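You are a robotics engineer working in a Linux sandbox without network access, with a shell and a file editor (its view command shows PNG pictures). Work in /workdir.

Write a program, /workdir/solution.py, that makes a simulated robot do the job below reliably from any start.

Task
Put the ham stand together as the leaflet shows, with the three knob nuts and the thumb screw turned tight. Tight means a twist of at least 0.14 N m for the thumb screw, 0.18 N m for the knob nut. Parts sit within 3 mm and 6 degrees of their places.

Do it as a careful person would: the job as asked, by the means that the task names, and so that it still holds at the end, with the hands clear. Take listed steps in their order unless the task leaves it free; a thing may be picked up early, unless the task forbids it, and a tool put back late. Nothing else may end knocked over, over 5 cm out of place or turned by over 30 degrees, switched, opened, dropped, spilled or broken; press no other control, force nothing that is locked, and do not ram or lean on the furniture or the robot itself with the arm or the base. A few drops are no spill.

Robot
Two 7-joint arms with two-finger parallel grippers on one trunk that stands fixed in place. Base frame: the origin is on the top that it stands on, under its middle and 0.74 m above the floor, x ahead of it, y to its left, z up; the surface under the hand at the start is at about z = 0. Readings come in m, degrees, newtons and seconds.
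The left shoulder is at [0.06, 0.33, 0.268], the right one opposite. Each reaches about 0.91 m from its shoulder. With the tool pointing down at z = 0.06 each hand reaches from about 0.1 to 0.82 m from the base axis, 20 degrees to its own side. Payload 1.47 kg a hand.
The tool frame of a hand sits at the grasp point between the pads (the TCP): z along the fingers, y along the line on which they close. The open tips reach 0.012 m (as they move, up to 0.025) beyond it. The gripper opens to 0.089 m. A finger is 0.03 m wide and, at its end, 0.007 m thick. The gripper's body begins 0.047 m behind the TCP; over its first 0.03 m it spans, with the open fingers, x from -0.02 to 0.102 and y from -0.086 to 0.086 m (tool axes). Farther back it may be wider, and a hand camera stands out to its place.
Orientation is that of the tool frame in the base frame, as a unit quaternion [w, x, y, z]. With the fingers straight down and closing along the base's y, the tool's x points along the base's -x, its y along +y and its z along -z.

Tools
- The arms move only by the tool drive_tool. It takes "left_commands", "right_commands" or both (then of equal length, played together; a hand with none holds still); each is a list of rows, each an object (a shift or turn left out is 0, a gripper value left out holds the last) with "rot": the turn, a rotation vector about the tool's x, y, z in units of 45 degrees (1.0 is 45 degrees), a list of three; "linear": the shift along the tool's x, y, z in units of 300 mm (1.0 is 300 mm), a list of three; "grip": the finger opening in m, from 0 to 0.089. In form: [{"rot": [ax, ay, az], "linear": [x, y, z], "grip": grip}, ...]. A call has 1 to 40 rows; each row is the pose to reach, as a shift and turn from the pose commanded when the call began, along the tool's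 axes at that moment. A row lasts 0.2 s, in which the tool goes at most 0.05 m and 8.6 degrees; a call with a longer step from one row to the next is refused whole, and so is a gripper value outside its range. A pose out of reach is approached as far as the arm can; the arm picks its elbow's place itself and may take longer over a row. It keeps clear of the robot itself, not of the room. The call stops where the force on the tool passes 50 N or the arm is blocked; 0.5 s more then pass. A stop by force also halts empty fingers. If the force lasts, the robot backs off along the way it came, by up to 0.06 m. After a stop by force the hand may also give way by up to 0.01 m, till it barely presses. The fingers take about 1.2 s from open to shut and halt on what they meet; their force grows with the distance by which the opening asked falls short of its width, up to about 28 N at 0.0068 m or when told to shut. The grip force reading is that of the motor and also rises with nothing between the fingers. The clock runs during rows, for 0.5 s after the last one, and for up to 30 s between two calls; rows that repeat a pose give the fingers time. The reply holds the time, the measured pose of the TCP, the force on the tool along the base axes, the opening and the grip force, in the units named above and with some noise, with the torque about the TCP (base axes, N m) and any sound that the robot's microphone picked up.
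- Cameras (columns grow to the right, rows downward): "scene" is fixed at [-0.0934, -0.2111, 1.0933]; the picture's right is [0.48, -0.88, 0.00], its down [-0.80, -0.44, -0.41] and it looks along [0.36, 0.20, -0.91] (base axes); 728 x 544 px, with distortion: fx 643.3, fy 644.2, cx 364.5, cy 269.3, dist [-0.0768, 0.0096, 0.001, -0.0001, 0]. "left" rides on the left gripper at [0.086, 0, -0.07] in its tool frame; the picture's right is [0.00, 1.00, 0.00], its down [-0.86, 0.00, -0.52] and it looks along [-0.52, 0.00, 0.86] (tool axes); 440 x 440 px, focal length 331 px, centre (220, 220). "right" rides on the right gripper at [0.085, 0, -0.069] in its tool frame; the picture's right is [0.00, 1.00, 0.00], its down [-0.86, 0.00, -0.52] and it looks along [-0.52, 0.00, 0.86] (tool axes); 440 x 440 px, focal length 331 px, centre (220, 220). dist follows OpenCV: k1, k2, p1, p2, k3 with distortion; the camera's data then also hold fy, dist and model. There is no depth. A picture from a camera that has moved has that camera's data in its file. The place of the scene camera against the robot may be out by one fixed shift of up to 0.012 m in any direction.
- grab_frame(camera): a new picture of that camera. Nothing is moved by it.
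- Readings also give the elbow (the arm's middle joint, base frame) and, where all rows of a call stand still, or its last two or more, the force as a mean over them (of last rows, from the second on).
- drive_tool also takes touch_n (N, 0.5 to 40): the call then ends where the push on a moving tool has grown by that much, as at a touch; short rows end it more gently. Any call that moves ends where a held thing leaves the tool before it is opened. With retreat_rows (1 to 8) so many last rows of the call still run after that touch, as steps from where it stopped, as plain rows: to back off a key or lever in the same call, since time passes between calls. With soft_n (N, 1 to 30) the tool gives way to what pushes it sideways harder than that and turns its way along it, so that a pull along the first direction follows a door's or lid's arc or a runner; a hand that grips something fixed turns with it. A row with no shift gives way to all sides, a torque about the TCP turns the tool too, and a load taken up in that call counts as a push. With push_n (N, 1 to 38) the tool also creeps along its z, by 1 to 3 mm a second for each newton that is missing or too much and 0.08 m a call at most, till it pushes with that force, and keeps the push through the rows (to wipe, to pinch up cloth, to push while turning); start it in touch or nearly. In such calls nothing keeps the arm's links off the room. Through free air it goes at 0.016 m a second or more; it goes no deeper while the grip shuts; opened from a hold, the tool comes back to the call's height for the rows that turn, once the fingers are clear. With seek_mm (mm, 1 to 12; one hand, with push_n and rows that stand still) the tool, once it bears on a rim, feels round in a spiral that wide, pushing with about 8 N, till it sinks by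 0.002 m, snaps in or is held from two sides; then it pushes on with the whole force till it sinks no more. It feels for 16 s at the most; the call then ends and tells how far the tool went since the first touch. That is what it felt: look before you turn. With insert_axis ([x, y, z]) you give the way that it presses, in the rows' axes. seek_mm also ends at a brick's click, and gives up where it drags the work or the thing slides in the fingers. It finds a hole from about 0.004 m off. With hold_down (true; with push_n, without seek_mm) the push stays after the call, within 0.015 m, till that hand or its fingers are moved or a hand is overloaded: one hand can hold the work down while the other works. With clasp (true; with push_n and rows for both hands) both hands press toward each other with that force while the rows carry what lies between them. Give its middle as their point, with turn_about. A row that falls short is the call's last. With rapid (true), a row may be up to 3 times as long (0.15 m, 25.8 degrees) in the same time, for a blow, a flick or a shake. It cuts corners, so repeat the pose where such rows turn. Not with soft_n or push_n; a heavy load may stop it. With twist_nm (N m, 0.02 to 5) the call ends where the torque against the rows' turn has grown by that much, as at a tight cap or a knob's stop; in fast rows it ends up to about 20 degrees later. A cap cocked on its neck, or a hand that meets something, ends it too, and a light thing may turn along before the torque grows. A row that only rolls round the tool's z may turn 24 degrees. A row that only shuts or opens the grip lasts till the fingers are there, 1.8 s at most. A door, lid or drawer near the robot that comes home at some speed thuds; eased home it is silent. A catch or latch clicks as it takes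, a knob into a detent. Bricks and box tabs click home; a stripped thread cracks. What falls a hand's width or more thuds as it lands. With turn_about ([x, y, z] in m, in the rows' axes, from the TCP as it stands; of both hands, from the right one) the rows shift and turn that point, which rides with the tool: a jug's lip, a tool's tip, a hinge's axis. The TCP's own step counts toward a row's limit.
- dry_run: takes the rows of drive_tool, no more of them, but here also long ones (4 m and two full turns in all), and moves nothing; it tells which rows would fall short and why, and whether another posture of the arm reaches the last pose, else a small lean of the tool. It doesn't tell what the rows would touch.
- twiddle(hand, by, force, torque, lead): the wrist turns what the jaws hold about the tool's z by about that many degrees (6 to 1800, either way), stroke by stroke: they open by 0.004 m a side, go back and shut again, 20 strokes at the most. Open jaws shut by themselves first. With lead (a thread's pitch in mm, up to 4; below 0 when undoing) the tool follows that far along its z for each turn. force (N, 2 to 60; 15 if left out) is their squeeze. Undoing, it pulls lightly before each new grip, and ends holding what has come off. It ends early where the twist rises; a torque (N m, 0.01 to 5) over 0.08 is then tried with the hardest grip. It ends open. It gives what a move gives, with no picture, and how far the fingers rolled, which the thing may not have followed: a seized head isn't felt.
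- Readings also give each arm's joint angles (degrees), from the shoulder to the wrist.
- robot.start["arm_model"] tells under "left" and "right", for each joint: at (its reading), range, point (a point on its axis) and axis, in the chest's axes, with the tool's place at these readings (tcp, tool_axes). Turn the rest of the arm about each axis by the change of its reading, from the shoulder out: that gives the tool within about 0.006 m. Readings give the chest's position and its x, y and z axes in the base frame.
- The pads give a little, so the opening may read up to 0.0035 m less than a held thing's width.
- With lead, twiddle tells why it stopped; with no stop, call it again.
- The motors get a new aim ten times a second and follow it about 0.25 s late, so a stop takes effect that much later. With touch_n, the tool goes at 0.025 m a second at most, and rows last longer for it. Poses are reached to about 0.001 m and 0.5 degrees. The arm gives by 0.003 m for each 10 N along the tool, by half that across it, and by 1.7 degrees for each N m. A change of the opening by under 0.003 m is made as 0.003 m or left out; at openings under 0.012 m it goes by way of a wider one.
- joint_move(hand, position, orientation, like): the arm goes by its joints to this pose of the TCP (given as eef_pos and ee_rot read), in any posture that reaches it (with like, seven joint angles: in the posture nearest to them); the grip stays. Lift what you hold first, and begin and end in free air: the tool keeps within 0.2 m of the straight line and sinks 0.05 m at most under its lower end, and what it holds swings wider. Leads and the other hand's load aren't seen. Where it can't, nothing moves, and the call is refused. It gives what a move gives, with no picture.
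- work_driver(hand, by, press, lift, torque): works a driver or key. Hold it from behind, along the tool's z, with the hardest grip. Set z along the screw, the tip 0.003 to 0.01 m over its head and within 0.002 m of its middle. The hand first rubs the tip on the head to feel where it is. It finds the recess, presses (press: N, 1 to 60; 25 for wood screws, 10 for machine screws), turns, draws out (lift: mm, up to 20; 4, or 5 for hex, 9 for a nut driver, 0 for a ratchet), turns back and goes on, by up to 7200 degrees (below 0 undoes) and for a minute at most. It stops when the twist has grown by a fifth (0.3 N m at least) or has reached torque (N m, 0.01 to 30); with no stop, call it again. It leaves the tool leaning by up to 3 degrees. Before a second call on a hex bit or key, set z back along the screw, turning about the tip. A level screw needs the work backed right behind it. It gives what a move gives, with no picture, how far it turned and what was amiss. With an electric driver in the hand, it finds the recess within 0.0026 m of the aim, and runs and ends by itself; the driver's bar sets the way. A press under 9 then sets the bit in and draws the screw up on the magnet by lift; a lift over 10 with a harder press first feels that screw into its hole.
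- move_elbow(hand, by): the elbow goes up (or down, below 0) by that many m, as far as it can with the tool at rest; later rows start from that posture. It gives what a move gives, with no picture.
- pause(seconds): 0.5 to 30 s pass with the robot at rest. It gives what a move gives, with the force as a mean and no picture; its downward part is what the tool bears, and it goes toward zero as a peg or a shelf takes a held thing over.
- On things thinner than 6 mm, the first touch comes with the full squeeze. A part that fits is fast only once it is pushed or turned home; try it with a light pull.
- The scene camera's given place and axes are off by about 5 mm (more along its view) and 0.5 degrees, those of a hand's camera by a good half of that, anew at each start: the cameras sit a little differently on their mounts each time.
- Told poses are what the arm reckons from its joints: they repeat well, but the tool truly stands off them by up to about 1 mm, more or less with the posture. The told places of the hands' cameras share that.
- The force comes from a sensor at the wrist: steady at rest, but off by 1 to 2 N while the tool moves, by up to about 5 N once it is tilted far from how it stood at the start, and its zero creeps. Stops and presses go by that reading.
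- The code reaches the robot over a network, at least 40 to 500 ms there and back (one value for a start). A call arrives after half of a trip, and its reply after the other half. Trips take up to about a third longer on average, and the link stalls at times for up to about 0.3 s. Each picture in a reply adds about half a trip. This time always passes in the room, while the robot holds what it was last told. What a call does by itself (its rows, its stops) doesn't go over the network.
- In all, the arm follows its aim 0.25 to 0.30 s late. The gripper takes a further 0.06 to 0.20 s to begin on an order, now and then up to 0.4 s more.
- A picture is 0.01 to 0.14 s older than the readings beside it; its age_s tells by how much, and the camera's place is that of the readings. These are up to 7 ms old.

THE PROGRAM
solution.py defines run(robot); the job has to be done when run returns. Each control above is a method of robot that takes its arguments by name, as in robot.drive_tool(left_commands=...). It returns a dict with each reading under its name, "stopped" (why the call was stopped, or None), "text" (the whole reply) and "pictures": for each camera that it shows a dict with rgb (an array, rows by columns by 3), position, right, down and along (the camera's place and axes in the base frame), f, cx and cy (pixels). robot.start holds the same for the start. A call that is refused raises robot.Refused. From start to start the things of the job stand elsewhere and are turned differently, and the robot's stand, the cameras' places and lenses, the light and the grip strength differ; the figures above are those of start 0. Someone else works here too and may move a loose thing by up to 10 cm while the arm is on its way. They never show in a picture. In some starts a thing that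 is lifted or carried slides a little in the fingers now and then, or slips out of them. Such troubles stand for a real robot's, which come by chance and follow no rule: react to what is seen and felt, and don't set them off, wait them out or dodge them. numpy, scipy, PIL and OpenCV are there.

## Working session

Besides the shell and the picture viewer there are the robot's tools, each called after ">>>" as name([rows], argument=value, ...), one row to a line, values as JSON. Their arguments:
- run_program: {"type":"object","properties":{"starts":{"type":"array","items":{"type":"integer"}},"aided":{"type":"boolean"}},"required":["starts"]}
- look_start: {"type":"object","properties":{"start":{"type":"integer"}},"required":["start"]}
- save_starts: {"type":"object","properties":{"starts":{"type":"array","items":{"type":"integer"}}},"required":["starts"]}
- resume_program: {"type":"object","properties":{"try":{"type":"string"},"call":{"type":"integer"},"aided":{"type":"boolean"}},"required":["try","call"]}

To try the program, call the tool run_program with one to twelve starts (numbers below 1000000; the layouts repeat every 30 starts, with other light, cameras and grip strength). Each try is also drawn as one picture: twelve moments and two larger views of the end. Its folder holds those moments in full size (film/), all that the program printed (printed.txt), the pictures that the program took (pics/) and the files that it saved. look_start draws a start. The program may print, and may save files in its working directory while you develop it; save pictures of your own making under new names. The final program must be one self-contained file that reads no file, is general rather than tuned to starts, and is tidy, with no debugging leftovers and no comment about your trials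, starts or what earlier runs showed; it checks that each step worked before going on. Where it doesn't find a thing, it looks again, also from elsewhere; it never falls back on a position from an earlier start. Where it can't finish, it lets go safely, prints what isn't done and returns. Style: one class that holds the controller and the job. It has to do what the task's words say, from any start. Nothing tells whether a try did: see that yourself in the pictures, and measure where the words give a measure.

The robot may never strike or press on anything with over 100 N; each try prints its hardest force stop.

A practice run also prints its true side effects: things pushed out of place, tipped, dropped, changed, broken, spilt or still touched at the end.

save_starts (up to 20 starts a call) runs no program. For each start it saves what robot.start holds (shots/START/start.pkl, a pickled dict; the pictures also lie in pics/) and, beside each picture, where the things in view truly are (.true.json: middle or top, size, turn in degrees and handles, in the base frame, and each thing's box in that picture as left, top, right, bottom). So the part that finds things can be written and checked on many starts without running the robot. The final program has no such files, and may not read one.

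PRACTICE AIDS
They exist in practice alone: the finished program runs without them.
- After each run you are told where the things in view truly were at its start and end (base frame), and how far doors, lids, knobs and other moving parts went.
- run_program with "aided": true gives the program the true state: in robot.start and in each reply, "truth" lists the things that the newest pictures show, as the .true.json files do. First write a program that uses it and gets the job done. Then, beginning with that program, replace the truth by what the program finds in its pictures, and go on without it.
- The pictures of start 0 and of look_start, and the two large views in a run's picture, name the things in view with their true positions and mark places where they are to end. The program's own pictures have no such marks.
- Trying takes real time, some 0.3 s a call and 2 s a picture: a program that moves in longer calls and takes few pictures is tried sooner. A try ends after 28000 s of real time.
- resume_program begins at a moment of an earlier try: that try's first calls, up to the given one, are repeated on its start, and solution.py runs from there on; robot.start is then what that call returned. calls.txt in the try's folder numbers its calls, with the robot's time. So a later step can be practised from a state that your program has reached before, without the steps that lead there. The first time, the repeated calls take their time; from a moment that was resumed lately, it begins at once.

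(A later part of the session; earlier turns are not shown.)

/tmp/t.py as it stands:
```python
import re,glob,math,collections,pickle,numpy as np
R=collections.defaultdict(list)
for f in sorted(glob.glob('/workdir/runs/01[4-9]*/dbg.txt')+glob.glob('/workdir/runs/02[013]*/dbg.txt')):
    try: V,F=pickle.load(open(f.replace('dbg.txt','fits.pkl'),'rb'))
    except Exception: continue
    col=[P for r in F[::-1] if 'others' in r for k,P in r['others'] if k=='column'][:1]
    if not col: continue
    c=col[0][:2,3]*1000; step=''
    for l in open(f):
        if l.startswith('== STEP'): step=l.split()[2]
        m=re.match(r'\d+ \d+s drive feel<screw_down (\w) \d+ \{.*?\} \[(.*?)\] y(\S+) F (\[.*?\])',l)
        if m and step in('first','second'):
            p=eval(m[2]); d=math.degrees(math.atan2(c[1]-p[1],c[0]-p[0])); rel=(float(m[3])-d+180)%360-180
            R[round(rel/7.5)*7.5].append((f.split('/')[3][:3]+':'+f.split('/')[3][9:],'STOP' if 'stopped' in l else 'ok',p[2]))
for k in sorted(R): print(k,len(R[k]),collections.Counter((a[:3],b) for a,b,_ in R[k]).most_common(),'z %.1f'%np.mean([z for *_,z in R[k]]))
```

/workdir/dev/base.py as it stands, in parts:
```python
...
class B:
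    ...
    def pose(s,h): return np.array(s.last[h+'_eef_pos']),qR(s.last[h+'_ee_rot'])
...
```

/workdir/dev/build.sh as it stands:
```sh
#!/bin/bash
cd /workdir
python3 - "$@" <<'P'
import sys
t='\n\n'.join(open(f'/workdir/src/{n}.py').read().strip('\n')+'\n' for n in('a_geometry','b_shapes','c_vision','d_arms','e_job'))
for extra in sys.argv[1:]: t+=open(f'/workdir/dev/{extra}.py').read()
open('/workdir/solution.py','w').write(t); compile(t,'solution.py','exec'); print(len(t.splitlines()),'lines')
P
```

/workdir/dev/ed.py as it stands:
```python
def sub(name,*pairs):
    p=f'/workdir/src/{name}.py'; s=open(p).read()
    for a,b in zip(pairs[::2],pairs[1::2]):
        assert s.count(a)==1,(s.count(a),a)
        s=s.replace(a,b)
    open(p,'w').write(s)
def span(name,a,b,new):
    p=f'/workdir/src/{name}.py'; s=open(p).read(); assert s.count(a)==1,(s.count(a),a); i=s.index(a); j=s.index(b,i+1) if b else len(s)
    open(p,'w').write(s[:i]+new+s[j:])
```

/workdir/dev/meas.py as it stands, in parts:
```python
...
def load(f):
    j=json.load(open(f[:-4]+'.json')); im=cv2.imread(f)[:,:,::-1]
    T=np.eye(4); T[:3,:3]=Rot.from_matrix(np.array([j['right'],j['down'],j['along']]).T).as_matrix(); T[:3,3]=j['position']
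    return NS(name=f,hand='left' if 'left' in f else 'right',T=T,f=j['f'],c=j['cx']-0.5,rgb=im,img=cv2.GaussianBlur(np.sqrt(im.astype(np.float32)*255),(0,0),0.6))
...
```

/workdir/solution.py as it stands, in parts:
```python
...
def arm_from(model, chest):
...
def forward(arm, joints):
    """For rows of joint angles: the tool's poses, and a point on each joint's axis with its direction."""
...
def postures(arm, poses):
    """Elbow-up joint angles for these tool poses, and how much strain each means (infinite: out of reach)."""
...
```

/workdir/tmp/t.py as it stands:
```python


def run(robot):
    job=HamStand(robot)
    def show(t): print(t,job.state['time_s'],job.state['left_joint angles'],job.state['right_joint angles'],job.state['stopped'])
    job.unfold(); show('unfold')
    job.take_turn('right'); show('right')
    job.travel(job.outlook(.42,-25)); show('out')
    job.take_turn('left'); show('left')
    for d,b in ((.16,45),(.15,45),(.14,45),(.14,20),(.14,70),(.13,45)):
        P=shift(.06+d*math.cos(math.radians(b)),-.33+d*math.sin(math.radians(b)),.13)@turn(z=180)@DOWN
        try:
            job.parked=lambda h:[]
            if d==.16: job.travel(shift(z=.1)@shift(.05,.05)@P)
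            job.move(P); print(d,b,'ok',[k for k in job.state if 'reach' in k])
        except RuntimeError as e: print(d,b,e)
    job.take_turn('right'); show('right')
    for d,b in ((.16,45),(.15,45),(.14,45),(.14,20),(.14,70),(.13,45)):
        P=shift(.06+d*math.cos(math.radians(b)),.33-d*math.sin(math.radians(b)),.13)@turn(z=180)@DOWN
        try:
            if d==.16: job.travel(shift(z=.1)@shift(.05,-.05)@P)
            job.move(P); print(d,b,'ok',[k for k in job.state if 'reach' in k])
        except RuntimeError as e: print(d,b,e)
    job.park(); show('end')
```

```bash
cd /workdir; diff tmp/src_v8/e_job.py src/e_job.py; diff tmp/src_v8/b_shapes.py src/b_shapes.py
```

```text
22c22
< TUCKED, PARKED = 75, 140  # the bearings at which an arm folds up, and at which it waits
---
> PARKED, SWIVEL = 85, 55  # the bearing of a waiting hand, and how much farther its broad shoulder is turned
68c68,69
<         return [thing_at("limb", self.facing(other, PARKED)) for other in HANDS if other != hand]
---
>         other, = set(HANDS) - {hand}
>         return [thing_at("upper arm", self.facing(other, PARKED + SWIVEL)), thing_at("forearm", self.facing(other, PARKED))]
167,169c168,175
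<     def repose(self, pose):
<         """Goes by the joints to a pose, into the elbow-up posture that all planning takes for granted, if the robot can."""
<         x, y, z, w = Rotation.from_matrix(pose[:3, :3]).as_quat().tolist()
---
>     def repose(self, pose, swivel=0):
>         """Goes by the joints to a pose, into the elbow-up posture that all planning takes for granted, if the robot can.
> 
>         An upright upper arm can also be swivelled outward, while the forearm stays.
>         """
>         arm, (x, y, z, w) = self.arms[self.hand], Rotation.from_matrix(pose[:3, :3]).as_quat().tolist()
>         like = postures(arm, pose[None])[0][0]
>         like[[0, 2]] -= swivel * np.sign(arm.shoulder[1])
171,172c177
<             self.call("joint_move", hand=self.hand, position=pose[:3, 3].tolist(), orientation=[w, x, y, z],
<                       like=postures(self.arms[self.hand], pose[None])[0][0].tolist())
---
>             self.call("joint_move", hand=self.hand, position=pose[:3, 3].tolist(), orientation=[w, x, y, z], like=like.tolist())
192,195d196
<     def fold(self, bearing):
<         """Brings the arm into a posture that reaches out little, so that it meets nothing beside the table."""
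<         self.travel(self.facing(self.hand, bearing) @ shift(0.3, 0, 0.555) @ turn(y=20) @ turn(z=180) @ DOWN)
< 
197,198c198,201
<         self.fold(TUCKED)
<         self.fold(PARKED)
---
>         """Folds the arm up beside its shoulder, where it is out of the other's way and reaches out little."""
>         pose = self.facing(self.hand, PARKED) @ shift(0.3, 0, 0.555) @ turn(y=20) @ turn(z=180) @ DOWN
>         self.travel(pose)
>         self.repose(pose, SWIVEL)
204c207
<             self.fold(TUCKED)
---
>             self.repose(self.tool())
297,299c300,304
<         turned = [thing_at(part.kind, part.pose @ turn(z=yaw)) for yaw in yaws]
<         unsure = spread(0.5, 0.5, 1, 0.3, 0.3, (yaws[1] - yaws[0]) / 3)
<         part.pose = max(turned, key=lambda one: fitted(one, views, self.things(part), unsure).support).pose
---
>         def support(pose):
>             part.pose = pose
>             return fitted(part, views, self.things(), spread(0.5, 0.5, 1, 0.3, 0.3, (yaws[1] - yaws[0]) / 3)).support
> 
>         part.pose = max([part.pose @ turn(z=yaw) for yaw in yaws], key=support)
304a310,311
>         if part.kind in ("nut", "screw"):
>             self.sight_turn(rider, [view], range(-15, 16, 3))
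709c716,717
<         if self.feel(arc[0], 6) and apart(self.tool(), arc[0])[0] > 0.003:
---
>         self.feel(arc[0], 6)
>         if apart(self.tool(), arc[0])[0] > 0.003:
130,131c130,131
< def knob(low, high, across, lobe=1.14, inset=2.64, bevel=1.6):
<     """A six-lobed head with a bevelled top; only its round core hides what lies behind it."""
---
> def knob(low, high, across, lobe=1.1, inset=2.64, bevel=1.9):
>     """A six-lobed head with bevelled ends; only its round core hides what lies behind it."""
133c133,134
<     head = lofted([(side, low), (side, high - bevel), (side * (1 - inset / across), high)])
---
>     end = side * (1 - inset / across)
>     head = lofted([(end, low), (side, low + bevel), (side, high - bevel), (end, high)])
160c161
<     "nut": shape("black", [knob(7.4, 19, 29.7), prism(circle(17), 0, 7.4, plain=False)], holes([(8.8, 0, 0)], 0, 19),
---
>     "nut": shape("black", [knob(6, 19, 29.7), prism(circle(16.3), 0, 6, plain=False)], holes([(8.8, 0, 0)], 0, 19),
162c163
<     "screw": shape("red", [knob(26, 38, 31.5), prism(circle(16), 19, 26, plain=False)] + pin(8, 19, plain=False),
---
>     "screw": shape("red", [knob(24, 38, 31.8), prism(circle(16.3), 16, 24, plain=False)] + pin(7.7, 16, plain=False),
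168,169c169,171
<     "limb": shape("grey", [prism(circle(290) * (0.45, 1), 195, 345), prism(circle(160), 300, 560, circle(180, 35)),
<                            prism(oblong(500, 200, 190), 520, 900)], spacing=50),
---
>     "upper arm": shape("grey", [prism(circle(290) * (0.45, 1), 195, 345), prism(circle(160), 300, 560, circle(180, 35))],
>                        spacing=50),
>     "forearm": shape("grey", [prism(oblong(500, 220, 190), 520, 900)], spacing=50),
```

```bash
cd /workdir; export OMP_NUM_THREADS=1 OPENBLAS_NUM_THREADS=1; python3 - <<'P'
import sys; sys.path.insert(0,'dev')
from ed import sub
sub('e_job',"""        like = postures(arm, pose[None])[0][0]
        like[[0, 2]] -= swivel * np.sign(arm.shoulder[1])
""","""        like = postures(arm, pose[None])[0][0] + (-swivel, 0, swivel, 0, 0, 0, 0)
""")
P
dev/build.sh; python3 - <<'P'
import pickle,numpy as np
import solution as S
import glob
st=pickle.load(open(sorted(glob.glob('shots/*/start.pkl'))[0],'rb'))
for h in ('left','right'):
    arm=S.arm_from(st['arm_model'][h],np.array(st['chest position']))
    print(arm.limits.tolist())
    j=np.array([[-85,4,0,52,0,144,0],[-140,4,55,52,0,144,0.]])
    T,p,a=S.forward(arm,j); print(np.round(T[:,:3,3],3), np.round(p[:,3],3))
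P
cat tmp/t.py >> solution.py
```

```text
1774 lines
[[-175.0, 175.0], [-116.0, 118.0], [-175.0, 175.0], [-3.0, 181.0], [-175.0, 175.0], [-95.0, 178.0], [-175.0, 175.0]]
[[0.086 0.629 0.555]
 [0.068 0.622 0.563]] [[0.066 0.403 0.557]
 [0.049 0.395 0.558]]
[[-175.0, 175.0], [-116.0, 118.0], [-175.0, 175.0], [-3.0, 181.0], [-175.0, 175.0], [-95.0, 178.0], [-175.0, 175.0]]
[[ 0.086 -0.629  0.555]
 [ 0.068 -0.622  0.563]] [[ 0.066 -0.403  0.557]
 [ 0.049 -0.395  0.558]]
```

>>> run_program(starts=[3,13,20,28], aided=true)

```text
start 3: the program ran to its end; ended at 111 s after 49 calls; force stops 0; side effects: none; picture: runs/026_start3/film.png
truly, at the start (base frame, m): ham stand board middle [0.306, 0.073, 0.029], turned -91.0 degrees; column middle [0.291, 0.539, 0.043], turned -100.0 degrees; square arm middle [0.255, 0.425, 0.067], turned -90.0 degrees; hoop middle [0.34, 0.425, 0.063], turned -90.0 degrees; cradle block middle [0.216, -0.206, 0.01], turned -24.0 degrees; swivel cradle middle [0.258, -0.413, 0.031], turned -53.0 degrees; drip dish middle [0.583, -0.278, 0.012], turned 134.0 degrees; knob nut middle [0.31, 0.332, 0.01], turned -121.0 degrees; knob nut middle [0.45, -0.072, 0.01], turned -79.0 degrees; thumb screw middle [0.38, -0.396, 0.019], turned -41.0 degrees; leaflet middle [0.606, 0.031, 0.133], turned -93.0 degrees
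truly, at the end (base frame, m): ham stand board middle [0.306, 0.073, 0.029], turned -91.0 degrees; column middle [0.291, 0.539, 0.043], turned -100.0 degrees; square arm middle [0.255, 0.425, 0.067], turned -90.0 degrees; hoop middle [0.34, 0.425, 0.063], turned -90.0 degrees; cradle block middle [0.216, -0.206, 0.01], turned -24.0 degrees; swivel cradle middle [0.258, -0.413, 0.031], turned -53.0 degrees; drip dish middle [0.583, -0.278, 0.012], turned 134.0 degrees; knob nut middle [0.31, 0.332, 0.01], turned -121.0 degrees; knob nut middle [0.45, -0.072, 0.01], turned -79.0 degrees; thumb screw middle [0.38, -0.396, 0.019], turned -41.0 degrees
unfold 11.8 [24.1, -36.3, 0.5, 120.2, 0.8, 73.1, -0.4] [-130.6, 6.0, 52.9, 52.0, -3.6, 144.1, 5.3] None
right 21.9 [-130.1, 6.0, 52.1, 51.9, -3.5, 144.2, 5.4] [-86.3, 3.8, 1.4, 52.3, -0.1, 143.9, 0.0] None
out 28.1 [-130.0, 6.0, 52.1, 51.9, -3.5, 144.2, 5.4] [24.1, -36.1, 0.5, 119.9, 0.4, 73.1, -0.2] None
left 38.1 [-87.6, 4.2, 2.9, 51.6, -0.1, 144.3, 0.4] [-129.7, 6.2, 52.0, 51.8, -3.6, 144.4, 5.6] None
0.16 45 ok []
0.15 45 ok []
0.14 45 ok []
0.14 20 ok []
0.14 70 the left hand fell short of a pose: out of reach
0.13 45 ok []
right 75.2 [-125.0, 5.8, 46.4, 51.5, -3.2, 144.6, 4.8] [-83.5, 4.2, -1.8, 51.8, 0.2, 144.3, -0.2] None
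0.16 45 ok []
0.15 45 ok []
0.14 45 ok []
0.14 20 ok []
0.14 70 the right hand fell short of a pose: out of reach
0.13 45 ok []
end 111.0 [-124.8, 5.9, 46.2, 51.5, -3.2, 144.6, 4.8] [-128.9, 6.0, 51.1, 51.7, -3.9, 144.4, 5.0] None

start 13: the program ran to its end; ended at 120 s after 49 calls; force stops 0; side effects: none; picture: runs/026_start13/film.png
truly, at the start (base frame, m): ham stand board middle [0.295, 0.15, 0.029], turned -90.0 degrees; column middle [0.164, 0.541, 0.043], turned -21.0 degrees; square arm middle [0.255, 0.525, 0.067], turned -90.0 degrees; hoop middle [0.34, 0.525, 0.063], turned -90.0 degrees; cradle block middle [0.309, -0.116, 0.01], turned -164.0 degrees; swivel cradle middle [0.421, -0.334, 0.031], turned 77.0 degrees; drip dish middle [0.447, -0.079, 0.012], turned 16.0 degrees; knob nut middle [0.165, 0.166, 0.01], turned -158.0 degrees; knob nut middle [0.479, 0.042, 0.01], turned 4.0 degrees; knob nut middle [0.445, 0.293, 0.01], turned 67.0 degrees; thumb screw middle [0.141, -0.011, 0.019], turned 79.0 degrees; leaflet middle [0.639, 0.192, 0.133], turned -85.0 degrees
truly, at the end (base frame, m): ham stand board middle [0.295, 0.15, 0.029], turned -90.0 degrees; column middle [0.164, 0.541, 0.043], turned -21.0 degrees; square arm middle [0.255, 0.525, 0.067], turned -90.0 degrees; hoop middle [0.34, 0.525, 0.063], turned -90.0 degrees; cradle block middle [0.309, -0.116, 0.01], turned -164.0 degrees; swivel cradle middle [0.421, -0.334, 0.031], turned 77.0 degrees; drip dish middle [0.447, -0.079, 0.012], turned 16.0 degrees; knob nut middle [0.165, 0.166, 0.01], turned -158.0 degrees; knob nut middle [0.479, 0.042, 0.01], turned 4.0 degrees; knob nut middle [0.445, 0.293, 0.01], turned 67.0 degrees; thumb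 screw middle [0.141, -0.011, 0.019], turned 79.0 degrees
unfold 12.0 [24.3, -36.4, 0.4, 120.2, 0.5, 73.0, -0.4] [-129.6, 6.3, 52.2, 51.5, -3.8, 144.4, 5.6] None
right 22.8 [-128.3, 6.0, 50.4, 51.7, -3.6, 144.3, 5.3] [-96.1, 4.5, 12.6, 51.4, -0.7, 144.5, 1.1] None
out 29.6 [-128.3, 6.0, 50.4, 51.8, -3.6, 144.3, 5.3] [24.1, -36.0, 0.6, 120.0, 0.4, 73.1, -0.3] None
left 40.3 [-90.1, 4.4, 5.9, 51.4, -0.5, 144.4, 0.6] [-127.0, 5.9, 48.7, 51.6, -3.3, 144.4, 4.9] None
0.16 45 ok []
0.15 45 ok []
0.14 45 ok []
0.14 20 ok []
0.14 70 the left hand fell short of a pose: out of reach
0.13 45 ok []
right 80.8 [-126.6, 5.6, 47.8, 51.8, -2.9, 144.2, 4.8] [-90.4, 4.1, 6.0, 51.8, -0.2, 144.3, 0.3] None
0.16 45 ok []
0.15 45 ok []
0.14 45 ok []
0.14 20 ok []
0.14 70 the right hand fell short of a pose: out of reach
0.13 45 ok []
end 119.9 [-126.4, 5.6, 47.5, 51.9, -2.9, 144.2, 4.7] [-127.9, 6.1, 49.9, 51.5, -3.3, 144.4, 5.3] None

start 20: the program ran to its end; ended at 116 s after 49 calls; force stops 0; side effects: none; picture: runs/026_start20/film.png
truly, at the start (base frame, m): ham stand board middle [0.31, 0.163, 0.029], turned -89.0 degrees; column middle [0.294, 0.441, 0.043], turned 83.0 degrees; square arm middle [0.255, 0.525, 0.067], turned -90.0 degrees; hoop middle [0.34, 0.525, 0.063], turned -90.0 degrees; cradle block middle [0.275, -0.129, 0.01], turned 11.0 degrees; swivel cradle middle [0.447, -0.248, 0.031], turned -64.0 degrees; drip dish middle [0.558, -0.098, 0.012], turned -62.0 degrees; knob nut middle [0.462, 0.239, 0.01], turned 133.0 degrees; knob nut middle [0.432, 0.456, 0.01], turned -15.0 degrees; knob nut middle [0.13, 0.132, 0.01], turned -18.0 degrees; thumb screw middle [0.102, -0.03, 0.019], turned 23.0 degrees; leaflet middle [0.644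, 0.199, 0.133], turned -90.0 degrees
truly, at the end (base frame, m): ham stand board middle [0.31, 0.163, 0.029], turned -89.0 degrees; column middle [0.294, 0.441, 0.043], turned 83.0 degrees; square arm middle [0.255, 0.525, 0.067], turned -90.0 degrees; hoop middle [0.34, 0.525, 0.063], turned -90.0 degrees; cradle block middle [0.275, -0.129, 0.01], turned 11.0 degrees; swivel cradle middle [0.447, -0.248, 0.031], turned -64.0 degrees; drip dish middle [0.558, -0.098, 0.012], turned -62.0 degrees; knob nut middle [0.462, 0.239, 0.01], turned 133.0 degrees; knob nut middle [0.432, 0.456, 0.01], turned -15.0 degrees; knob nut middle [0.13, 0.132, 0.01], turned -18.0 degrees; thumb screw middle [0.102, -0.03, 0.019], turned 23.0 degrees
unfold 12.5 [23.7, -36.4, 0.7, 120.2, 0.7, 73.1, -0.7] [-127.1, 6.3, 49.4, 51.4, -3.6, 144.5, 5.4] None
right 22.8 [-130.8, 5.8, 52.8, 52.1, -3.3, 144.0, 5.5] [-97.7, 4.4, 14.4, 51.6, -0.7, 144.3, 1.3] None
out 29.4 [-130.8, 5.9, 52.8, 52.1, -3.3, 144.0, 5.5] [24.2, -36.1, 0.3, 120.1, 0.5, 73.0, -0.4] None
left 39.8 [-86.5, 3.8, 1.8, 52.1, 0.0, 143.8, 0.4] [-126.9, 6.2, 49.0, 51.3, -3.5, 144.6, 5.4] None
0.16 45 ok []
0.15 45 ok []
0.14 45 ok []
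0.14 20 ok []
0.14 70 the left hand fell short of a pose: out of reach
0.13 45 ok []
right 79.0 [-129.4, 6.2, 51.9, 51.7, -3.7, 144.4, 5.8] [-87.7, 4.4, 3.0, 51.3, -0.1, 144.5, 0.4] None
0.16 45 ok []
0.15 45 ok []
0.14 45 ok []
0.14 20 ok []
0.14 70 the right hand fell short of a pose: out of reach
0.13 45 ok []
end 115.8 [-129.3, 6.2, 51.7, 51.7, -3.6, 144.4, 5.7] [-130.1, 6.2, 52.5, 51.8, -3.7, 144.2, 5.5] None

start 28: the program ran to its end; ended at 127 s after 52 calls; force stops 2, the hardest at 50 N; side effects: none; picture: runs/026_start28/film.png
truly, at the start (base frame, m): ham stand board middle [0.416, 0.049, 0.029], turned 89.0 degrees; column middle [0.613, -0.209, 0.043], turned -146.0 degrees; square arm middle [0.445, -0.325, 0.067], turned 90.0 degrees; hoop middle [0.36, -0.325, 0.063], turned 90.0 degrees; cradle block middle [0.617, 0.281, 0.01], turned 47.0 degrees; swivel cradle middle [0.486, 0.54, 0.031], turned 64.0 degrees; drip dish middle [0.42, 0.322, 0.012], turned -128.0 degrees; knob nut middle [0.414, -0.208, 0.01], turned -126.0 degrees; knob nut middle [0.176, 0.301, 0.01], turned 40.0 degrees; knob nut middle [0.557, -0.05, 0.01], turned 81.0 degrees; thumb screw middle [0.225, 0.387, 0.019], turned 34.0 degrees; leaflet middle [0.184, -0.023, 0.133], turned 91.0 degrees
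truly, at the end (base frame, m): ham stand board middle [0.416, 0.049, 0.029], turned 89.0 degrees; column middle [0.613, -0.209, 0.043], turned -146.0 degrees; square arm middle [0.445, -0.325, 0.067], turned 90.0 degrees; hoop middle [0.36, -0.325, 0.063], turned 90.0 degrees; cradle block middle [0.617, 0.281, 0.01], turned 47.0 degrees; swivel cradle middle [0.486, 0.54, 0.031], turned 64.0 degrees; drip dish middle [0.42, 0.322, 0.012], turned -128.0 degrees; knob nut middle [0.414, -0.208, 0.01], turned -126.0 degrees; knob nut middle [0.176, 0.301, 0.01], turned 40.0 degrees; knob nut middle [0.557, -0.05, 0.01], turned 81.0 degrees; thumb screw middle [0.225, 0.387, 0.019], turned 34.0 degrees
unfold 13.9 [23.7, -36.2, 0.8, 120.0, 0.8, 73.2, -0.7] [-129.3, 6.3, 51.8, 51.5, -3.6, 144.4, 5.3] None
right 24.9 [-129.0, 6.5, 51.8, 51.2, -3.9, 144.7, 5.7] [-82.1, 4.2, -3.3, 51.5, 0.4, 144.4, -0.5] None
out 31.5 [-128.9, 6.5, 51.8, 51.2, -3.9, 144.7, 5.7] [24.2, -36.3, 0.4, 120.2, 0.6, 73.0, -0.5] None
left 42.5 [-90.7, 3.9, 6.4, 52.0, -0.3, 144.1, 0.4] [-129.2, 6.0, 51.3, 51.8, -3.5, 144.2, 5.2] None
0.16 45 ok []
0.15 45 ok []
0.14 45 ok []
0.14 20 ok []
0.14 70 the left hand fell short of a pose: out of reach
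0.13 45 ok []
right 84.6 [-125.6, 5.7, 47.0, 51.8, -3.0, 144.4, 4.8] [-86.3, 4.2, 1.4, 51.7, 0.0, 144.2, 0.1] None
0.16 45 the right hand fell short of a pose: stopped in row 5 (right hand): the force on the tool passed its limit at 50 N (the readings are from after the stop); the commanded pose is now the measured one
0.15 45 the right hand fell short of a pose: stopped in row 6 (right hand): the force on the tool passed its limit at 50 N (the readings are from after the stop); the commanded pose is now the measured one
0.14 45 ok []
0.14 20 ok []
0.14 70 the right hand fell short of a pose: out of reach
0.13 45 ok []
end 126.7 [-125.5, 5.7, 46.7, 51.8, -3.0, 144.4, 4.8] [-129.2, 6.3, 51.5, 51.6, -3.5, 144.4, 5.6] None
```

```bash
cd /workdir; export OMP_NUM_THREADS=1 OPENBLAS_NUM_THREADS=1; dev/build.sh; cat dev/ff.sh dev/cov.sh; time dev/ff.sh 2>&1 | tail -40
```

```text
1774 lines
#!/bin/bash
cd /workdir; export OMP_NUM_THREADS=1 OPENBLAS_NUM_THREADS=1
timeout 570 python3 dev/fake.py "list(${1:-range(30)})[::2]" > tmp/f0.txt 2>&1 &
timeout 570 python3 dev/fake.py "list(${1:-range(30)})[1::2]" > tmp/f1.txt 2>&1; wait
cat tmp/f0.txt tmp/f1.txt | grep -v "put together" | uniq -c | sed 's/^ *1 //; s/[a-z]*:[lr]0\(w[0-9]*\)\?>0\(\/[lr]\(158\|75\|68\)\)\? *//g' | cut -c1-200
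#!/bin/bash
cd /workdir; export OMP_NUM_THREADS=1 OPENBLAS_NUM_THREADS=1; timeout 570 python3 dev/cov.py "list($1)[::2]" > tmp/c0.txt 2>&1 & timeout 570 python3 dev/cov.py "list($1)[1::2]" > tmp/c1.txt 2>&1; wait; cat tmp/c0.txt tmp/c1.txt | wc -l;  cat tmp/c0.txt tmp/c1.txt | grep -E "${2:-BAD|DRAG|x[a-z]|table.*table|IK}" | sed 's/xno grip fits the [a-z]*/ng/' | sort -k4,5 | cut -c1-190
0 773s cpu9 
2 794s cpu9 cra:r45w4>61 
4 827s cpu10 cra:r45w4>table0 
6 960s cpu16 blo:r0>table0 dis:r0w2>table0 scr:r0>table0 boa:r0(120,0) col:l15>15 scr:r0>table0 
8 812s cpu10 scr:r47>15/r158 
10 779s cpu10 scr:l30>30/l158 
12 804s cpu10 /r60 scr:l30>30/l158 
14 785s cpu12 boa:r0(30,0) col:l15>15 scr:l15>15/l158 
16 766s cpu10 
18 885s cpu13 blo:r0>table0 dis:r0w56>table0 boa:r0(30,0) col:l15>15 /r60 scr:r15>15/l158 
20 805s cpu10 
22 751s cpu12 
24 763s cpu10 cra:r22w44>30 
26 774s cpu12 nut:r15>15/r158 scr:l15>15/l158 
28 776s cpu11 nut:r15>15/r158 scr:r15>15/r158 
1 798s cpu11 blo:r30>30 nut:l15>15/l158 cra:r15w44>15 
3 817s cpu10 cra:r15w44>15 
      3 cradle block: no grip fits the block
5 801s cpu12 boa:r0(40,0) /l60 blo:l15>15 
7 896s cpu25 col:l30>30 nut:l45>table0 nut:l0>table0 /l60 
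11 818s cpu10 col:r15>15 cra:r30w4>table52 cra:r22w44>30 
13 791s cpu10 col:l15>15 /r60 
15 785s cpu11 col:l30>30 scr:l15>15/l158 
23 731s cpu12 col:r30>30 nut:l15>15/l158 cra:r15w44>15 
25 826s cpu12 blo:r0>table0 boa:r0(110,0) col:l15>15 
27 885s cpu13 blo:l0>table0 nut:l0>table0 boa:r0(70,0) col:l15>15 nut:r30>30/r158 scr:l15>15/l158 
29 816s cpu10 col:l30>30 /l60 cra:r15w44>15 scr:r30>30/r158 
real	2m43.673s
user	4m54.653s
sys	0m0.481s
```

```bash
cd /workdir; sed -n 330,860p src/e_job.py
```

```text
        poses = np.array([shift(*point) @ turn(z=yaw) @ DOWN @ shift(slant * height - 0.086, 0, 0.07 - height)
                          for yaw in range(0, 360, 20) for slant in (0.45, 0.8)])
        dislike = [3 * hidden(point[None] + (0, 0, 0.03), eye, self.things())[0]
                   + sum(4 * math.exp(-np.linalg.norm(eye - view.told[:3, 3]) / 0.08) for view in views)
                   for eye in (poses @ self.cameras[self.hand].mount)[:, :3, 3]]
        costs = {hand: self.access(hand, poses, self.balls(), self.things()) + dislike + (hand != self.hand)
                 for hand in ([self.hand] if self.held else HANDS)}
        hand = min(costs, key=lambda one: costs[one].min())
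        if not np.isfinite(costs[hand].min()):
            return None
        self.take_turn(hand)
        self.travel(poses[costs[hand].argmin()], None if self.held else WIDEST)
        return self.look()

    def find(self, thing):
        """Finds a thing that isn't where it was: from round about that place, else by a new survey."""
        spot, views = moved(thing.pose, thing.shape.middle) * (1, 1, 0), []
        along, guesses = (self.mounted.values(), None) if thing.kind == "board" else ([thing], [thing.pose])
        for height in (0.27, 0.42):
            for _ in range(3):
                views += filter(None, [self.vantage(spot, height + thing.shape.radius / 2, views)])
            found = views and searched(thing.kind, views, self.things(*along), self.outline, guesses)
            if found:
                self.note(thing, found.pose)
                thing.sunk *= math.dist(moved(thing.pose, thing.shape.middle)[:2], spot[:2]) < 0.01
                thing.lost = False
                return
        if self.held:
            self.put_back()
        self.survey()

    # ----------------------------------------------------------------------------------- planning

    def dare_more(self):
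        self.balked, self.margin = [], max(self.margin - MARGIN, -2 * MARGIN)

    def at_a_loss(self, trouble):
        """Ends this go, and lets the next one plan with less caution."""
        self.dare_more()
        raise RuntimeError(trouble)

    def access(self, hand, poses, balls, things, back=0.0, rise=0.0):
        """What it costs a hand to work at each pose, with room to back off along the tool and to rise."""
        costs, things = np.zeros(len(poses)), things + self.parked(hand)
        stops = [poses, *[shift(z=up) @ poses for up in np.arange(rise, 0.005, -0.02)],
                 *[poses @ shift(z=-behind) for behind in np.arange(back, 0.005, -0.03)]]
        for tools in stops:
            for pose in [pose for one, pose in self.balked if one == hand]:
                alike = np.einsum("nij,ij->n", tools[:, :3, :3], pose[:3, :3]) > 2.5
                costs[alike & (np.linalg.norm(tools[:, :3, 3] - pose[:3, 3], axis=1) < 0.025)] = np.inf
            live = np.isfinite(costs)
            if live.any():
                costs[live] = np.maximum(costs[live], effort(self.arms[hand], tools[live], balls, things, self.margin))
        return costs

    def handling(self, hand, part, place, grips, most_lean):
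        """The cost of each grip on the part at each pose of a place, and the wrist's roll there."""
        tools = place.poses[:, None] @ np.array([grip.pose for grip in grips])
        widths = np.broadcast_to([grip.width for grip in grips], tools.shape[:2])
        costs, rolls = np.where(lean(tools) < most_lean, lean(tools) / 30, np.inf), np.zeros(tools.shape[:2])
        if place.watched is not None:
            sights = inverse(tools @ self.cameras[hand].mount) @ place.watched
            costs[np.abs(sights[..., :2]).max(2) > 0.6 * sights[..., 2]] = np.inf
        for width in np.unique(widths[np.isfinite(costs)]):
            some, balls = np.isfinite(costs) & (widths == width), hand_balls(width, opening_for(width))
            costs[some] += self.access(hand, tools[some], balls, self.things(part), HOVER, place.rise)
            rolls[some] = postures(self.arms[hand], tools[some])[0][:, 6]
        return np.max([np.roll(costs, -k, 0) for k in range(place.stroke + 1)], 0), rolls

    def takings(self, hand, part, pose, place, most_lean):
        """The best grips with which a hand can take the part at a pose for this place, with their costs and rolls."""
        grips = [grip for grip in grips_of(part.kind) if abs((pose @ grip.pose)[2, 1]) < 0.7
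                 and max(lean(pose @ grip.pose), lean(place.poses @ grip.pose).min()) < most_lean]
        if not grips:
            return []
        costs, rolls = self.handling(hand, part, destination([pose], part.sunk + LIFT), grips, most_lean)
        costs = costs[0] + [grip.dislike + 4 * abs((pose @ grip.pose)[2, 1]) for grip in grips]
        costs += np.abs(rolls[0] - self.state[hand + "_joint angles"][6]) / 800 + 0.2 * (hand != self.hand)
        order = np.argsort(costs + [lean(place.poses @ grip.pose).min() / 30 for grip in grips])
        return [(grips[k], costs[k], rolls[0, k]) for k in order[:max(6, 600 // len(place.poses))] if np.isfinite(costs[k])]

    def plans(self, part, place, pose=None):
        """The ways to bring the part to a place with one grip, the best first: from a pose, or from where it is."""
        for most_lean in (8, 33, 70):
            found = []
            for hand in HANDS:
                if pose is None and part is self.held:
                    takings = [(part.grip, 0.0, self.reading("joint angles")[6])] * (hand == self.hand)
                else:
                    takings = self.takings(hand, part, part.pose if pose is None else pose, place, most_lean)
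                if takings:
                    grips, first_costs, first_rolls = zip(*takings)
                    costs, rolls = self.handling(hand, part, place, grips, most_lean)
                    costs += first_costs + np.abs(rolls - first_rolls) / 800
                    found += [Record(cost=row.min(), hand=hand, grip=grips[row.argmin()], way=k, pose=place.poses[k])
                              for k, row in enumerate(costs) if np.isfinite(row.min())]
            if found:
                return sorted(found, key=lambda plan: plan.cost)
        return []

    def free_spots(self, part, towards, reserved):
        """Spots of the table with room for the part, in easy reach of the shoulders nearest to it and to a point."""
        spots = np.array(list(itertools.product(np.arange(0.1, 0.7, 0.03), np.arange(-0.7, 0.7, 0.03), [0.0])))
        room = [cv2.pointPolygonTest(self.outline.astype(np.float32), (x, y), True) - 0.05 for x, y, _ in spots]
        room = np.min([room, *[box_distance(thing, spots) for thing in self.things(part) + reserved]], 0) - part.shape.radius
        costs = np.where(room > 0.012, 0.3 * np.exp(-np.abs(room) / 0.05), np.inf)
        for point in (part.pose[:3, 3], towards):
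            shoulder = min((arm.shoulder for arm in self.arms.values()), key=lambda one: np.linalg.norm(one - point))
            costs += 9 * (np.linalg.norm(spots[:, :2] - shoulder[:2], axis=1) - 0.47) ** 2
            costs += 0.1 * np.linalg.norm(spots - point, axis=1)
        chosen = []
        while np.isfinite(costs.min()) and len(chosen) < 5:
            chosen.append(spots[costs.argmin()])
            costs[np.linalg.norm(spots - chosen[-1], axis=1) < 0.08] = np.inf
        return chosen

    def layings(self, part, towards, *reserved):
        """Plans that set the part down on a free spot of the table, the more upright ones first."""
        spots = self.free_spots(part, towards, list(reserved))
        for rest in sorted(part.shape.rests, key=lambda one: -one[2, 2]) if spots else ():
            ways = {tuple(np.round(way[2, :3], 2)): way for way in rest @ part.shape.twins}.values()
            poses = [shift(*spot) @ turn(z=yaw) @ way for spot in spots for yaw in range(0, 360, 30) for way in ways]
            yield from self.plans(part, destination(poses, LIFT))[:12:3]

    def detour(self, part, step):
        """A plan that sets the part down on the table where it can be gripped better; None if no hand can lift it."""
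        second_best = None
        for plan in self.layings(part, self.seat(step)[:3, 3]):
            if self.plans(part, self.seats(step), plan.pose):
                return plan
            second_best = second_best or plan
        if second_best:
            self.dare_more()
        return second_best

    def way_out(self, part):
        """The level shift, best across the part's narrow side, that gives it most room and brings it into easy reach."""
        def room(step):
            return min(depth_outside(thing.shape.planes, moved(inverse(thing.pose), points + step)).min()
                       for thing in self.things(part))

        def worth(step):
            spot = middle[:2] + step[:2]
            reach = min(abs(math.dist(spot, arm.shoulder[:2]) - 0.47) for arm in self.arms.values())
            edge = cv2.pointPolygonTest(self.outline.astype(np.float32), spot.tolist(), True) - part.shape.radius
            return min(room(step), 0.04) + min(edge, 0.05) - 0.3 * reach - 0.3 * np.ptp(points @ unit(step))

        middle, points = moved(part.pose, part.shape.middle), moved(part.pose, part.shape.edges[:, :3])
        points = points[points[:, 2] > points[:, 2].min() + 0.006]
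        steps = [step for step in level(circle(140, sides=16), 0)
                 if min(room(share * step) for share in (0.25, 0.5, 0.75, 1)) > min(room(0.0), 0.0) - 0.002]
        if not steps:
            raise RuntimeError(f"the {part.kind} is hemmed in")
        return max(steps, key=worth)

    def arc(self, step, seat, things):
        """The hand and the upright poses, in the tightening sense, with which the knob at this seat is best turned."""
        grip = GRIPS[step.kind][0]
        lowest = shift(*moved(seat, grip.point)) @ DOWN @ shift(z=0.0025 - finger_reach(grip.width))
        poses = np.array([swung(lowest, seat[:3, 3], -yaw) for yaw in np.arange(0, 360, NOTCH)])
        arcs = []
        for hand in HANDS:
            costs = self.access(hand, poses, hand_balls(grip.width, grip.width + 0.012), things, rise=LIFT)
            start, length = longest_run(np.where(costs < 1.2, costs, np.inf), 22)
            arcs.append((min(length, 13) + 4 * (hand == self.hand and length > 8), hand, np.roll(poses, -start, 0)[:length]))
        return max(arcs, key=lambda arc: arc[0])[1:]

    def in_way(self, pose):
        """The things that the board would meet on its way to this pose, and the parts that it would hem in."""
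        def gap(thing, *poses):
            rim = np.vstack([moved(one, board.shape.edges[:, :3]) for one in poses])
            return depth_outside(thing.shape.planes, moved(inverse(thing.pose), rim)).min()

        board = self.mounted["board"]
        return [thing for thing in self.things(*self.mounted.values(), *self.aboard(self.loose))
                if gap(thing, *between(board.pose, pose, 8)) < 0.008
                or (thing.kind in GRIPS and gap(thing, pose) < min(0.028, gap(thing, board.pose) - 0.005))]

    def workable(self, pose, stroke, cleared=()):
        """Whether, with the board at this pose, each knob that is left could be turned in strokes of so many degrees."""
        stand = {"board": thing_at("board", pose)}
        around = self.things(*self.mounted.values(), *self.aboard(self.loose), *self.parts("column"), *cleared)
        for step in STEPS:
            seat = stand[step.on].pose @ step.seat
            if step.twist and step.name not in self.done:
                if NOTCH * (len(self.arc(step, seat, [*around, *stand.values()])[1]) - 1) < stroke:
                    return False
            stand[step.name] = thing_at(step.kind, seat)
        return True

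    def better_place(self):
        """The nearest pose along the board's own length where all knobs are well within reach; None if there is none."""
        for way in sorted(np.linspace(-0.2, 0.2, 41), key=abs):
            pose = self.mounted["board"].pose @ shift(way)
            blocking = self.in_way(pose)
            if all(thing.kind in GRIPS for thing in blocking):
                if all(self.workable(pose @ shift(slack), 60, blocking) for slack in (0, -0.01, 0.01)):
                    return pose
        return None

    # ----------------------------------------------------------------------------------- handling

    def grasp(self, part, plan):
        """Closes the fingers on the part, looking at it from farther off and from close by on the way."""
        self.take_turn(plan.hand)
        grip, planned = plan.grip, part.pose @ plan.grip.pose
        self.travel(planned @ shift(z=-HOVER), opening_for(grip.width))
        for unsure in (2.0, 1.0):
            self.resight(part, [self.look()], spread(unsure, unsure, 0.15, 0.1, 0.1, 1.5 * unsure), spread(5, 5, 3, 5, 5, 8))
            if apart(planned, part.pose @ grip.pose)[0] > 0.008:
                raise RuntimeError(f"the {part.kind} lies otherwise than was planned for")
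            self.move(part.pose @ grip.pose @ shift(z=-0.035))
        if not self.feel(part.pose @ grip.pose, 6):
            self.fingers(max(0.0, grip.width - SQUEEZE))
            if -0.005 < self.reading("width") - grip.width < 0.004:
                part.grip, part.home, self.held = squared_up(grip, inverse(part.pose) @ self.tool()), part.pose, part
                return
            self.fingers(opening_for(grip.width))
        part.lost = True
        self.balked.append((self.hand, planned))
        self.move(planned @ shift(z=-HOVER))
        raise RuntimeError(f"the fingers did not get hold of the {part.kind}")

    def pick(self, part, plan):
        """Grips the part and lifts it; out of a socket by feel."""
        self.grasp(part, plan)
        clear = shift(z=part.sunk + LIFT) @ self.tool()
        if part.sunk and self.feel(shift(z=part.sunk) @ self.tool(), 12):
            part.lost = True
            self.release()
            raise RuntimeError(f"the {part.kind} is stuck")
        self.move(clear, 0.015)

    def release(self):
        """Opens the fingers a little and draws the hand back."""
        part, self.held = self.held, None
        self.fingers(min(part.grip.width + 0.012, WIDEST))
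        self.move(self.tool() @ shift(z=-HOVER), 0.02)

    def put_down(self, pose):
        """Sets the held part down on the table."""
        self.travel(shift(z=LIFT) @ pose @ self.held.grip.pose)
        self.sight_held(self.look())
        target = pose @ self.held.grip.pose
        self.move(shift(z=0.006) @ target)
        self.feel(shift(z=-0.006) @ target, 2.5, 0.001)
        self.held.sunk = 0.0
        self.release()

    def put_back(self):
        """Lowers the held part by touch to where it came from, and lets go. It has to be found anew."""
        part = self.held
        self.travel(shift(z=part.sunk + LIFT) @ part.home @ part.grip.pose)
        self.feel(shift(z=-0.003) @ part.home @ part.grip.pose, 3)
        part.lost = True
        self.release()

    def drag(self, part):
        """Draws a part that no grip fits out of its corner, or tips it over, with the shut fingertips on its top."""
        step = self.way_out(part)
        top = shift(*moved(part.pose, part.shape.middle)[:2], moved(part.pose, part.shape.corners)[:, 2].max())
        poses = np.array([top @ turn(z=yaw) @ turn(y=slant) @ DOWN @ turn(z=roll) @ shift(z=-finger_reach(0.0))
                          for yaw in range(0, 360, 20) for slant in (0, 20, 35, 50) for roll in range(0, 360, 90)])
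        costs = {hand: lean(poses) / 30 + sum(self.access(hand, tools, hand_balls(0.0, 0.0), self.things(part), rise=LIFT)
                                              for tools in (poses, shift(*step) @ poses)) for hand in HANDS}
        hand = min(costs, key=lambda one: costs[one].min())
        if not np.isfinite(costs[hand].min()):
            raise RuntimeError(f"no hand can reach the {part.kind}")
        pose = poses[costs[hand].argmin()]
        self.take_turn(hand)
        self.travel(shift(z=0.02) @ pose, 0.0)
        part.lost = True
        self.feel(shift(z=0.004 - top[2, 3]) @ pose, 3)
        self.press(line(self.tool(), shift(*step) @ self.tool(), 0.005), 5)
        self.move(shift(*step) @ shift(z=LIFT) @ pose)

    def make_room(self):
        """If a knob would be out of easy reach, clears the way and slides the board by its long stud and its pin."""
        board = self.mounted["board"]
        pose = None if self.workable(board.pose, 45) else self.better_place()
        if pose is None:
            return
        for part in self.in_way(pose):
            plan = next(self.layings(part, part.pose[:3, 3], thing_at("board", pose)), None)
            self.pick(part, plan or self.at_a_loss(f"no hand can move the {part.kind} out of the board's way"))
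            self.put_down(plan.pose)
        plans = self.plans(board, destination([pose], 0.0)) or self.at_a_loss("no hand can slide the board")
        self.grasp(board, plans[0])
        self.drive(line(self.tool(), shift(*(pose - board.pose)[:3, 3]) @ self.tool(), 0.005), touch_n=25)
        self.release()
        self.resight(board, [self.look()], spread(2, 2, 0.2, 0.03, 0.03, 2), spread(5, 5, 0.2, 0.03, 0.03, 6))

    def above(self, step):
        """How far the held part is above its seat."""
        middle = self.held.shape.middle
        return moved(inverse(self.seat(step)) @ self.held.pose, middle)[2] - middle[2]

    def set_in(self, step, way):
        """Brings the held part over its seat, lines it up by eye, and lowers it by touch."""
        def target(height):
            return shift(z=height) @ self.seats(step).poses[way] @ self.held.grip.pose

        views = []
        for height, lead in ((step.entry + LIFT, self.travel), (step.entry + 0.008, self.move)):
            lead(target(height))
            views.append(self.look())
            self.sight_held(views[-1])
            self.sight_seat(step, views)
        self.move(target(step.entry + 0.003))
        for height, stride in ((step.entry - 0.005, 0.0012), (0.004, 0.005), (-0.004, 0.0012)):
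            if height < self.above(step) and self.feel(target(height), 4 if step.twist else 6, stride):
                break
        enough = step.entry - 0.003 if step.twist else min(0.0025, step.entry / 4)
        if self.above(step) > enough:
            self.press([self.tool()] * 3, 10, seek_mm=3)
        if self.above(step) > enough:
            self.move(shift(z=step.entry + 0.02 - self.above(step)) @ self.tool())
            self.balked.append((self.hand, target(0.0)))
            raise RuntimeError(f"the {step.name} did not go in")
        if step.twist:
            self.drive([swung(self.tool(), self.held.pose[:3, 3], -yaw) for yaw in range(5, 31, 5)], push_n=3)

    # ------------------------------------------------------------------------------------ turning

    def strokes(self, arc, width):
        """Turns the knob on by quick strokes, most of a turn in all. Tells whether its twist rose."""
        marks = [*arc[:-1:3], arc[-1]]
        poses, openings = marks + marks[::-1], [width - SQUEEZE] * len(marks) + [width + 0.008] * len(marks)
        count = 40 // len(poses)
        return bool(self.drive(poses * count, openings * count, twist_nm=0.22))

    def rewind(self, arc, width):
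        self.fingers(width + 0.008)
        self.move(arc[0])

    def tighten(self, step, arc, width):
        """Turns the knob on in small steps, till it is well tight or the fingers slip. Tells whether it is tight."""
        self.rewind(arc, width)
        idle, twists, most = self.reading("torque")[2], [0.0] * 3, 0.0
        self.fingers(width - SQUEEZE)
        for count in range(3 * min(len(arc) - 1, 8)):
            self.drive([self.tool() @ turn(z=NOTCH / 3)] * 2)
            twists.append(self.reading("torque")[2] - idle)
            twist = np.mean(twists[-3:])
            most = max(most, twist)
            if most > step.twist + 0.09 or (most > step.twist and twist < most - 0.06) or (count > 7 and max(twists) < 0.07):
                break
        return most > step.twist

    def turn_home(self, step, arc, width):
        """Runs the knob down its thread and tightens it. Tells whether it got tight, and then still holds it."""
        for left in range(math.ceil(1.3 * step.entry / PITCH), 0, -1):
            if self.strokes(arc, width) or left == 1:
                if self.tighten(step, arc, width):
                    return True
                self.rewind(arc, width)
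        return False

    def straighten(self, bearer):
        """Turns a part that the gripped screw has dragged along back to the middle of its play. Tells whether it is there."""
        for _ in range(5):
            views = [self.look()]
            self.sight_turn(bearer, views, range(-12, 13, 6))
            pose = self.sighted(bearer, views, spread(0.7, 0.7, 0.3, 0.5, 0.5, 3), spread(2, 2, 0.5, 1.5, 1.5, 5))
            if pose is None:
                break
            bearer.pose, off = pose, heading(inverse(self.mounted["board"].pose) @ pose)
            if abs(off) < 2:
                return True
            beyond = off - np.clip(off, -PLAY, PLAY)
            self.drive([self.tool() @ turn(z=roll) for roll in (*np.linspace(0, off + beyond, 8), off, off)])
        return False

    def screw_down(self, step):
        """Turns the knob of this step till it is tight, with the hand that has more room for it."""
        knob, width = self.mounted[step.name], GRIPS[step.kind][0].width
        hand, arc = self.arc(step, self.seat(step), self.things(knob))
        if len(arc) < 5:
            self.at_a_loss(f"no hand has room to turn the {step.name}")
        self.take_turn(hand)
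        self.travel(shift(z=LIFT) @ arc[0], width + 0.012)
        before = self.seat(step)
        self.sight_seat(step, [self.look()])
        arc = shift(*(self.seat(step) - before)[:3, 3]) @ arc
        self.move(shift(z=step.entry + 0.016) @ arc[0])
        self.feel(arc[0], 6)
        if apart(self.tool(), arc[0])[0] > 0.003:
            self.balked.append((hand, arc[0]))
            self.move(shift(z=LIFT) @ arc[0])
            raise RuntimeError(f"the fingers do not get down round the {step.name}")
        tight = self.turn_home(step, arc, width)
        self.assume(step, 0.0 if tight else step.entry / 3)
        square = tight and (step.on == "board" or self.straighten(self.mounted[step.on]))
        self.fingers(width + 0.012)
        self.move(shift(z=LIFT) @ self.tool(), 0.02)
        if not square:
            raise RuntimeError(f"the {step.on} does not stand square" if tight else f"the {step.name} does not get tight")

    # -------------------------------------------------------------------------------------- steps

    def enlist(self, step, part, height):
        """Counts a loose part as this step's; a knob stands so high over its seat."""
        self.loose = [other for other in self.loose if other is not part]
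        self.mounted[step.name], part.lost = part, False
        self.assume(step, height if step.twist else 0.0)

    def fetch(self, step):
        """Brings a part into this step's seat, or else to where it can be gripped better."""
        if not self.parts(step.kind):
            self.survey()
        parts = sorted(self.parts(step.kind), key=lambda one: math.dist(one.pose[:3, 3], self.seat(step)[:3, 3]))
        parts = [self.held] if self.held else self.aboard(parts) or parts
        if not parts:
            raise RuntimeError(f"no {step.kind} is to be seen")
        direct = [(plan, part) for part in parts for plan in self.plans(part, self.seats(step))[:1]]
        plan, part = min(direct, key=lambda pair: pair[0].cost) if direct else (self.detour(parts[0], step), parts[0])
        if not plan:
            if self.margin > -2 * MARGIN:
                self.at_a_loss(f"no grip fits the {part.kind}")
            if self.held:
                self.put_back()
            else:
                self.drag(part)
            self.margin = MARGIN
            return
        if not self.held:
            self.pick(part, plan)
        if not direct:
            self.put_down(plan.pose)
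            return
        self.set_in(step, plan.way)
        self.enlist(step, part, self.above(step))
        self.release()
        if not self.seated(step, [self.look()]):
            self.balked.append((plan.hand, plan.pose @ plan.grip.pose))
            raise RuntimeError(f"the {step.name} does not sit right")

    def sits(self, step, views, slack):
        """Whether these views show the step's part square to its seat, and at most so far above it."""
        self.sight_seat(step, views)
        part = self.mounted[step.name]
        if step.twist:
            self.sight_turn(part, views, range(0, 60, 12))
        pose = self.sighted(part, views, spread(0.7, 0.7, 1, 0.7, 0.7, 3), spread(3, 3, 5, 5, 5, 6))
        if pose is None:
            return False
        part.pose, off = pose, inverse(self.seat(step)) @ pose
        angle = apart(turn(z=heading(off)) if step.twist else EYE, off)[1]
        return math.hypot(*off[:2, 3]) < 0.0026 and -0.003 < off[2, 3] < slack and angle < 5

    def check(self, step, views, slack):
        """Looks from up to three sides till it is sure that the step's part sits right. Tells whether it does."""
        least = 1 if step.twist and views else 2
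        while not (len(views) >= least and self.sits(step, views, slack)):
            view = len(views) < 3 and self.vantage(self.seat(step)[:3, 3], 0.22, views)
            if not view:
                return False
            views.append(view)
        return True

    def seated(self, step, views):
        """Whether the step's part is in its seat, tight or not. If it isn't, it counts as loose and has to be found."""
        if self.check(step, views, step.entry + 0.002 if step.twist else 0.002):
            return True
        part = self.mounted.pop(step.name)
        part.sunk, part.lost = step.entry, True
        self.loose.append(part)
        return False

    def get_ready(self, step):
        """Finds what has gone astray, which may have dropped into this step's seat, and makes room for the work."""
        if "board" not in self.mounted:
            self.unfold()
            self.survey()
        if self.held and self.held.kind != step.kind:
            self.put_back()
        if self.mounted["board"].lost:
            self.find(self.mounted["board"])
        for part in self.parts(step.kind):
            if part.lost and step.name not in self.mounted and math.dist(part.pose[:2, 3], self.seat(step)[:2, 3]) < 0.03:
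                self.enlist(step, part, 0.7 * step.entry)
        if step.name in self.mounted:
            self.seated(step, [])
        while lost := [part for part in self.loose if part.lost]:
            self.find(lost[0])
        if not self.held and "cradle block" not in self.mounted:
            self.make_room()

    def advance(self, step):
        """One go at a step, from however things stand. Tells whether the step is done."""
        self.get_ready(step)
        if step.name not in self.mounted:
            self.fetch(step)
        if step.name not in self.mounted:
            return False
        if step.twist:
            self.screw_down(step)
            if not self.check(step, [self.look()], 0.003):
                raise RuntimeError(f"the {step.name} is tight but not down on its seat")
        self.done.add(step.name)
        return True

    def mount(self, step):
        self.balked, self.margin = [], MARGIN
        for _ in range(TRIES):
            try:
                if self.advance(step):
                    return True
            except (RuntimeError, self.robot.Refused) as trouble:
                print(f"{step.name}: {trouble}")
        return False

    def work(self):
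        left = list(itertools.dropwhile(self.mount, STEPS))
        try:
            if self.held:
                self.put_back()
            self.park()
        except (RuntimeError, self.robot.Refused) as trouble:
            print(trouble)
        print("Not done: " + ", ".join(step.name for step in left) if left else "The ham stand is put together.")


def run(robot):
    HamStand(robot).work()
```

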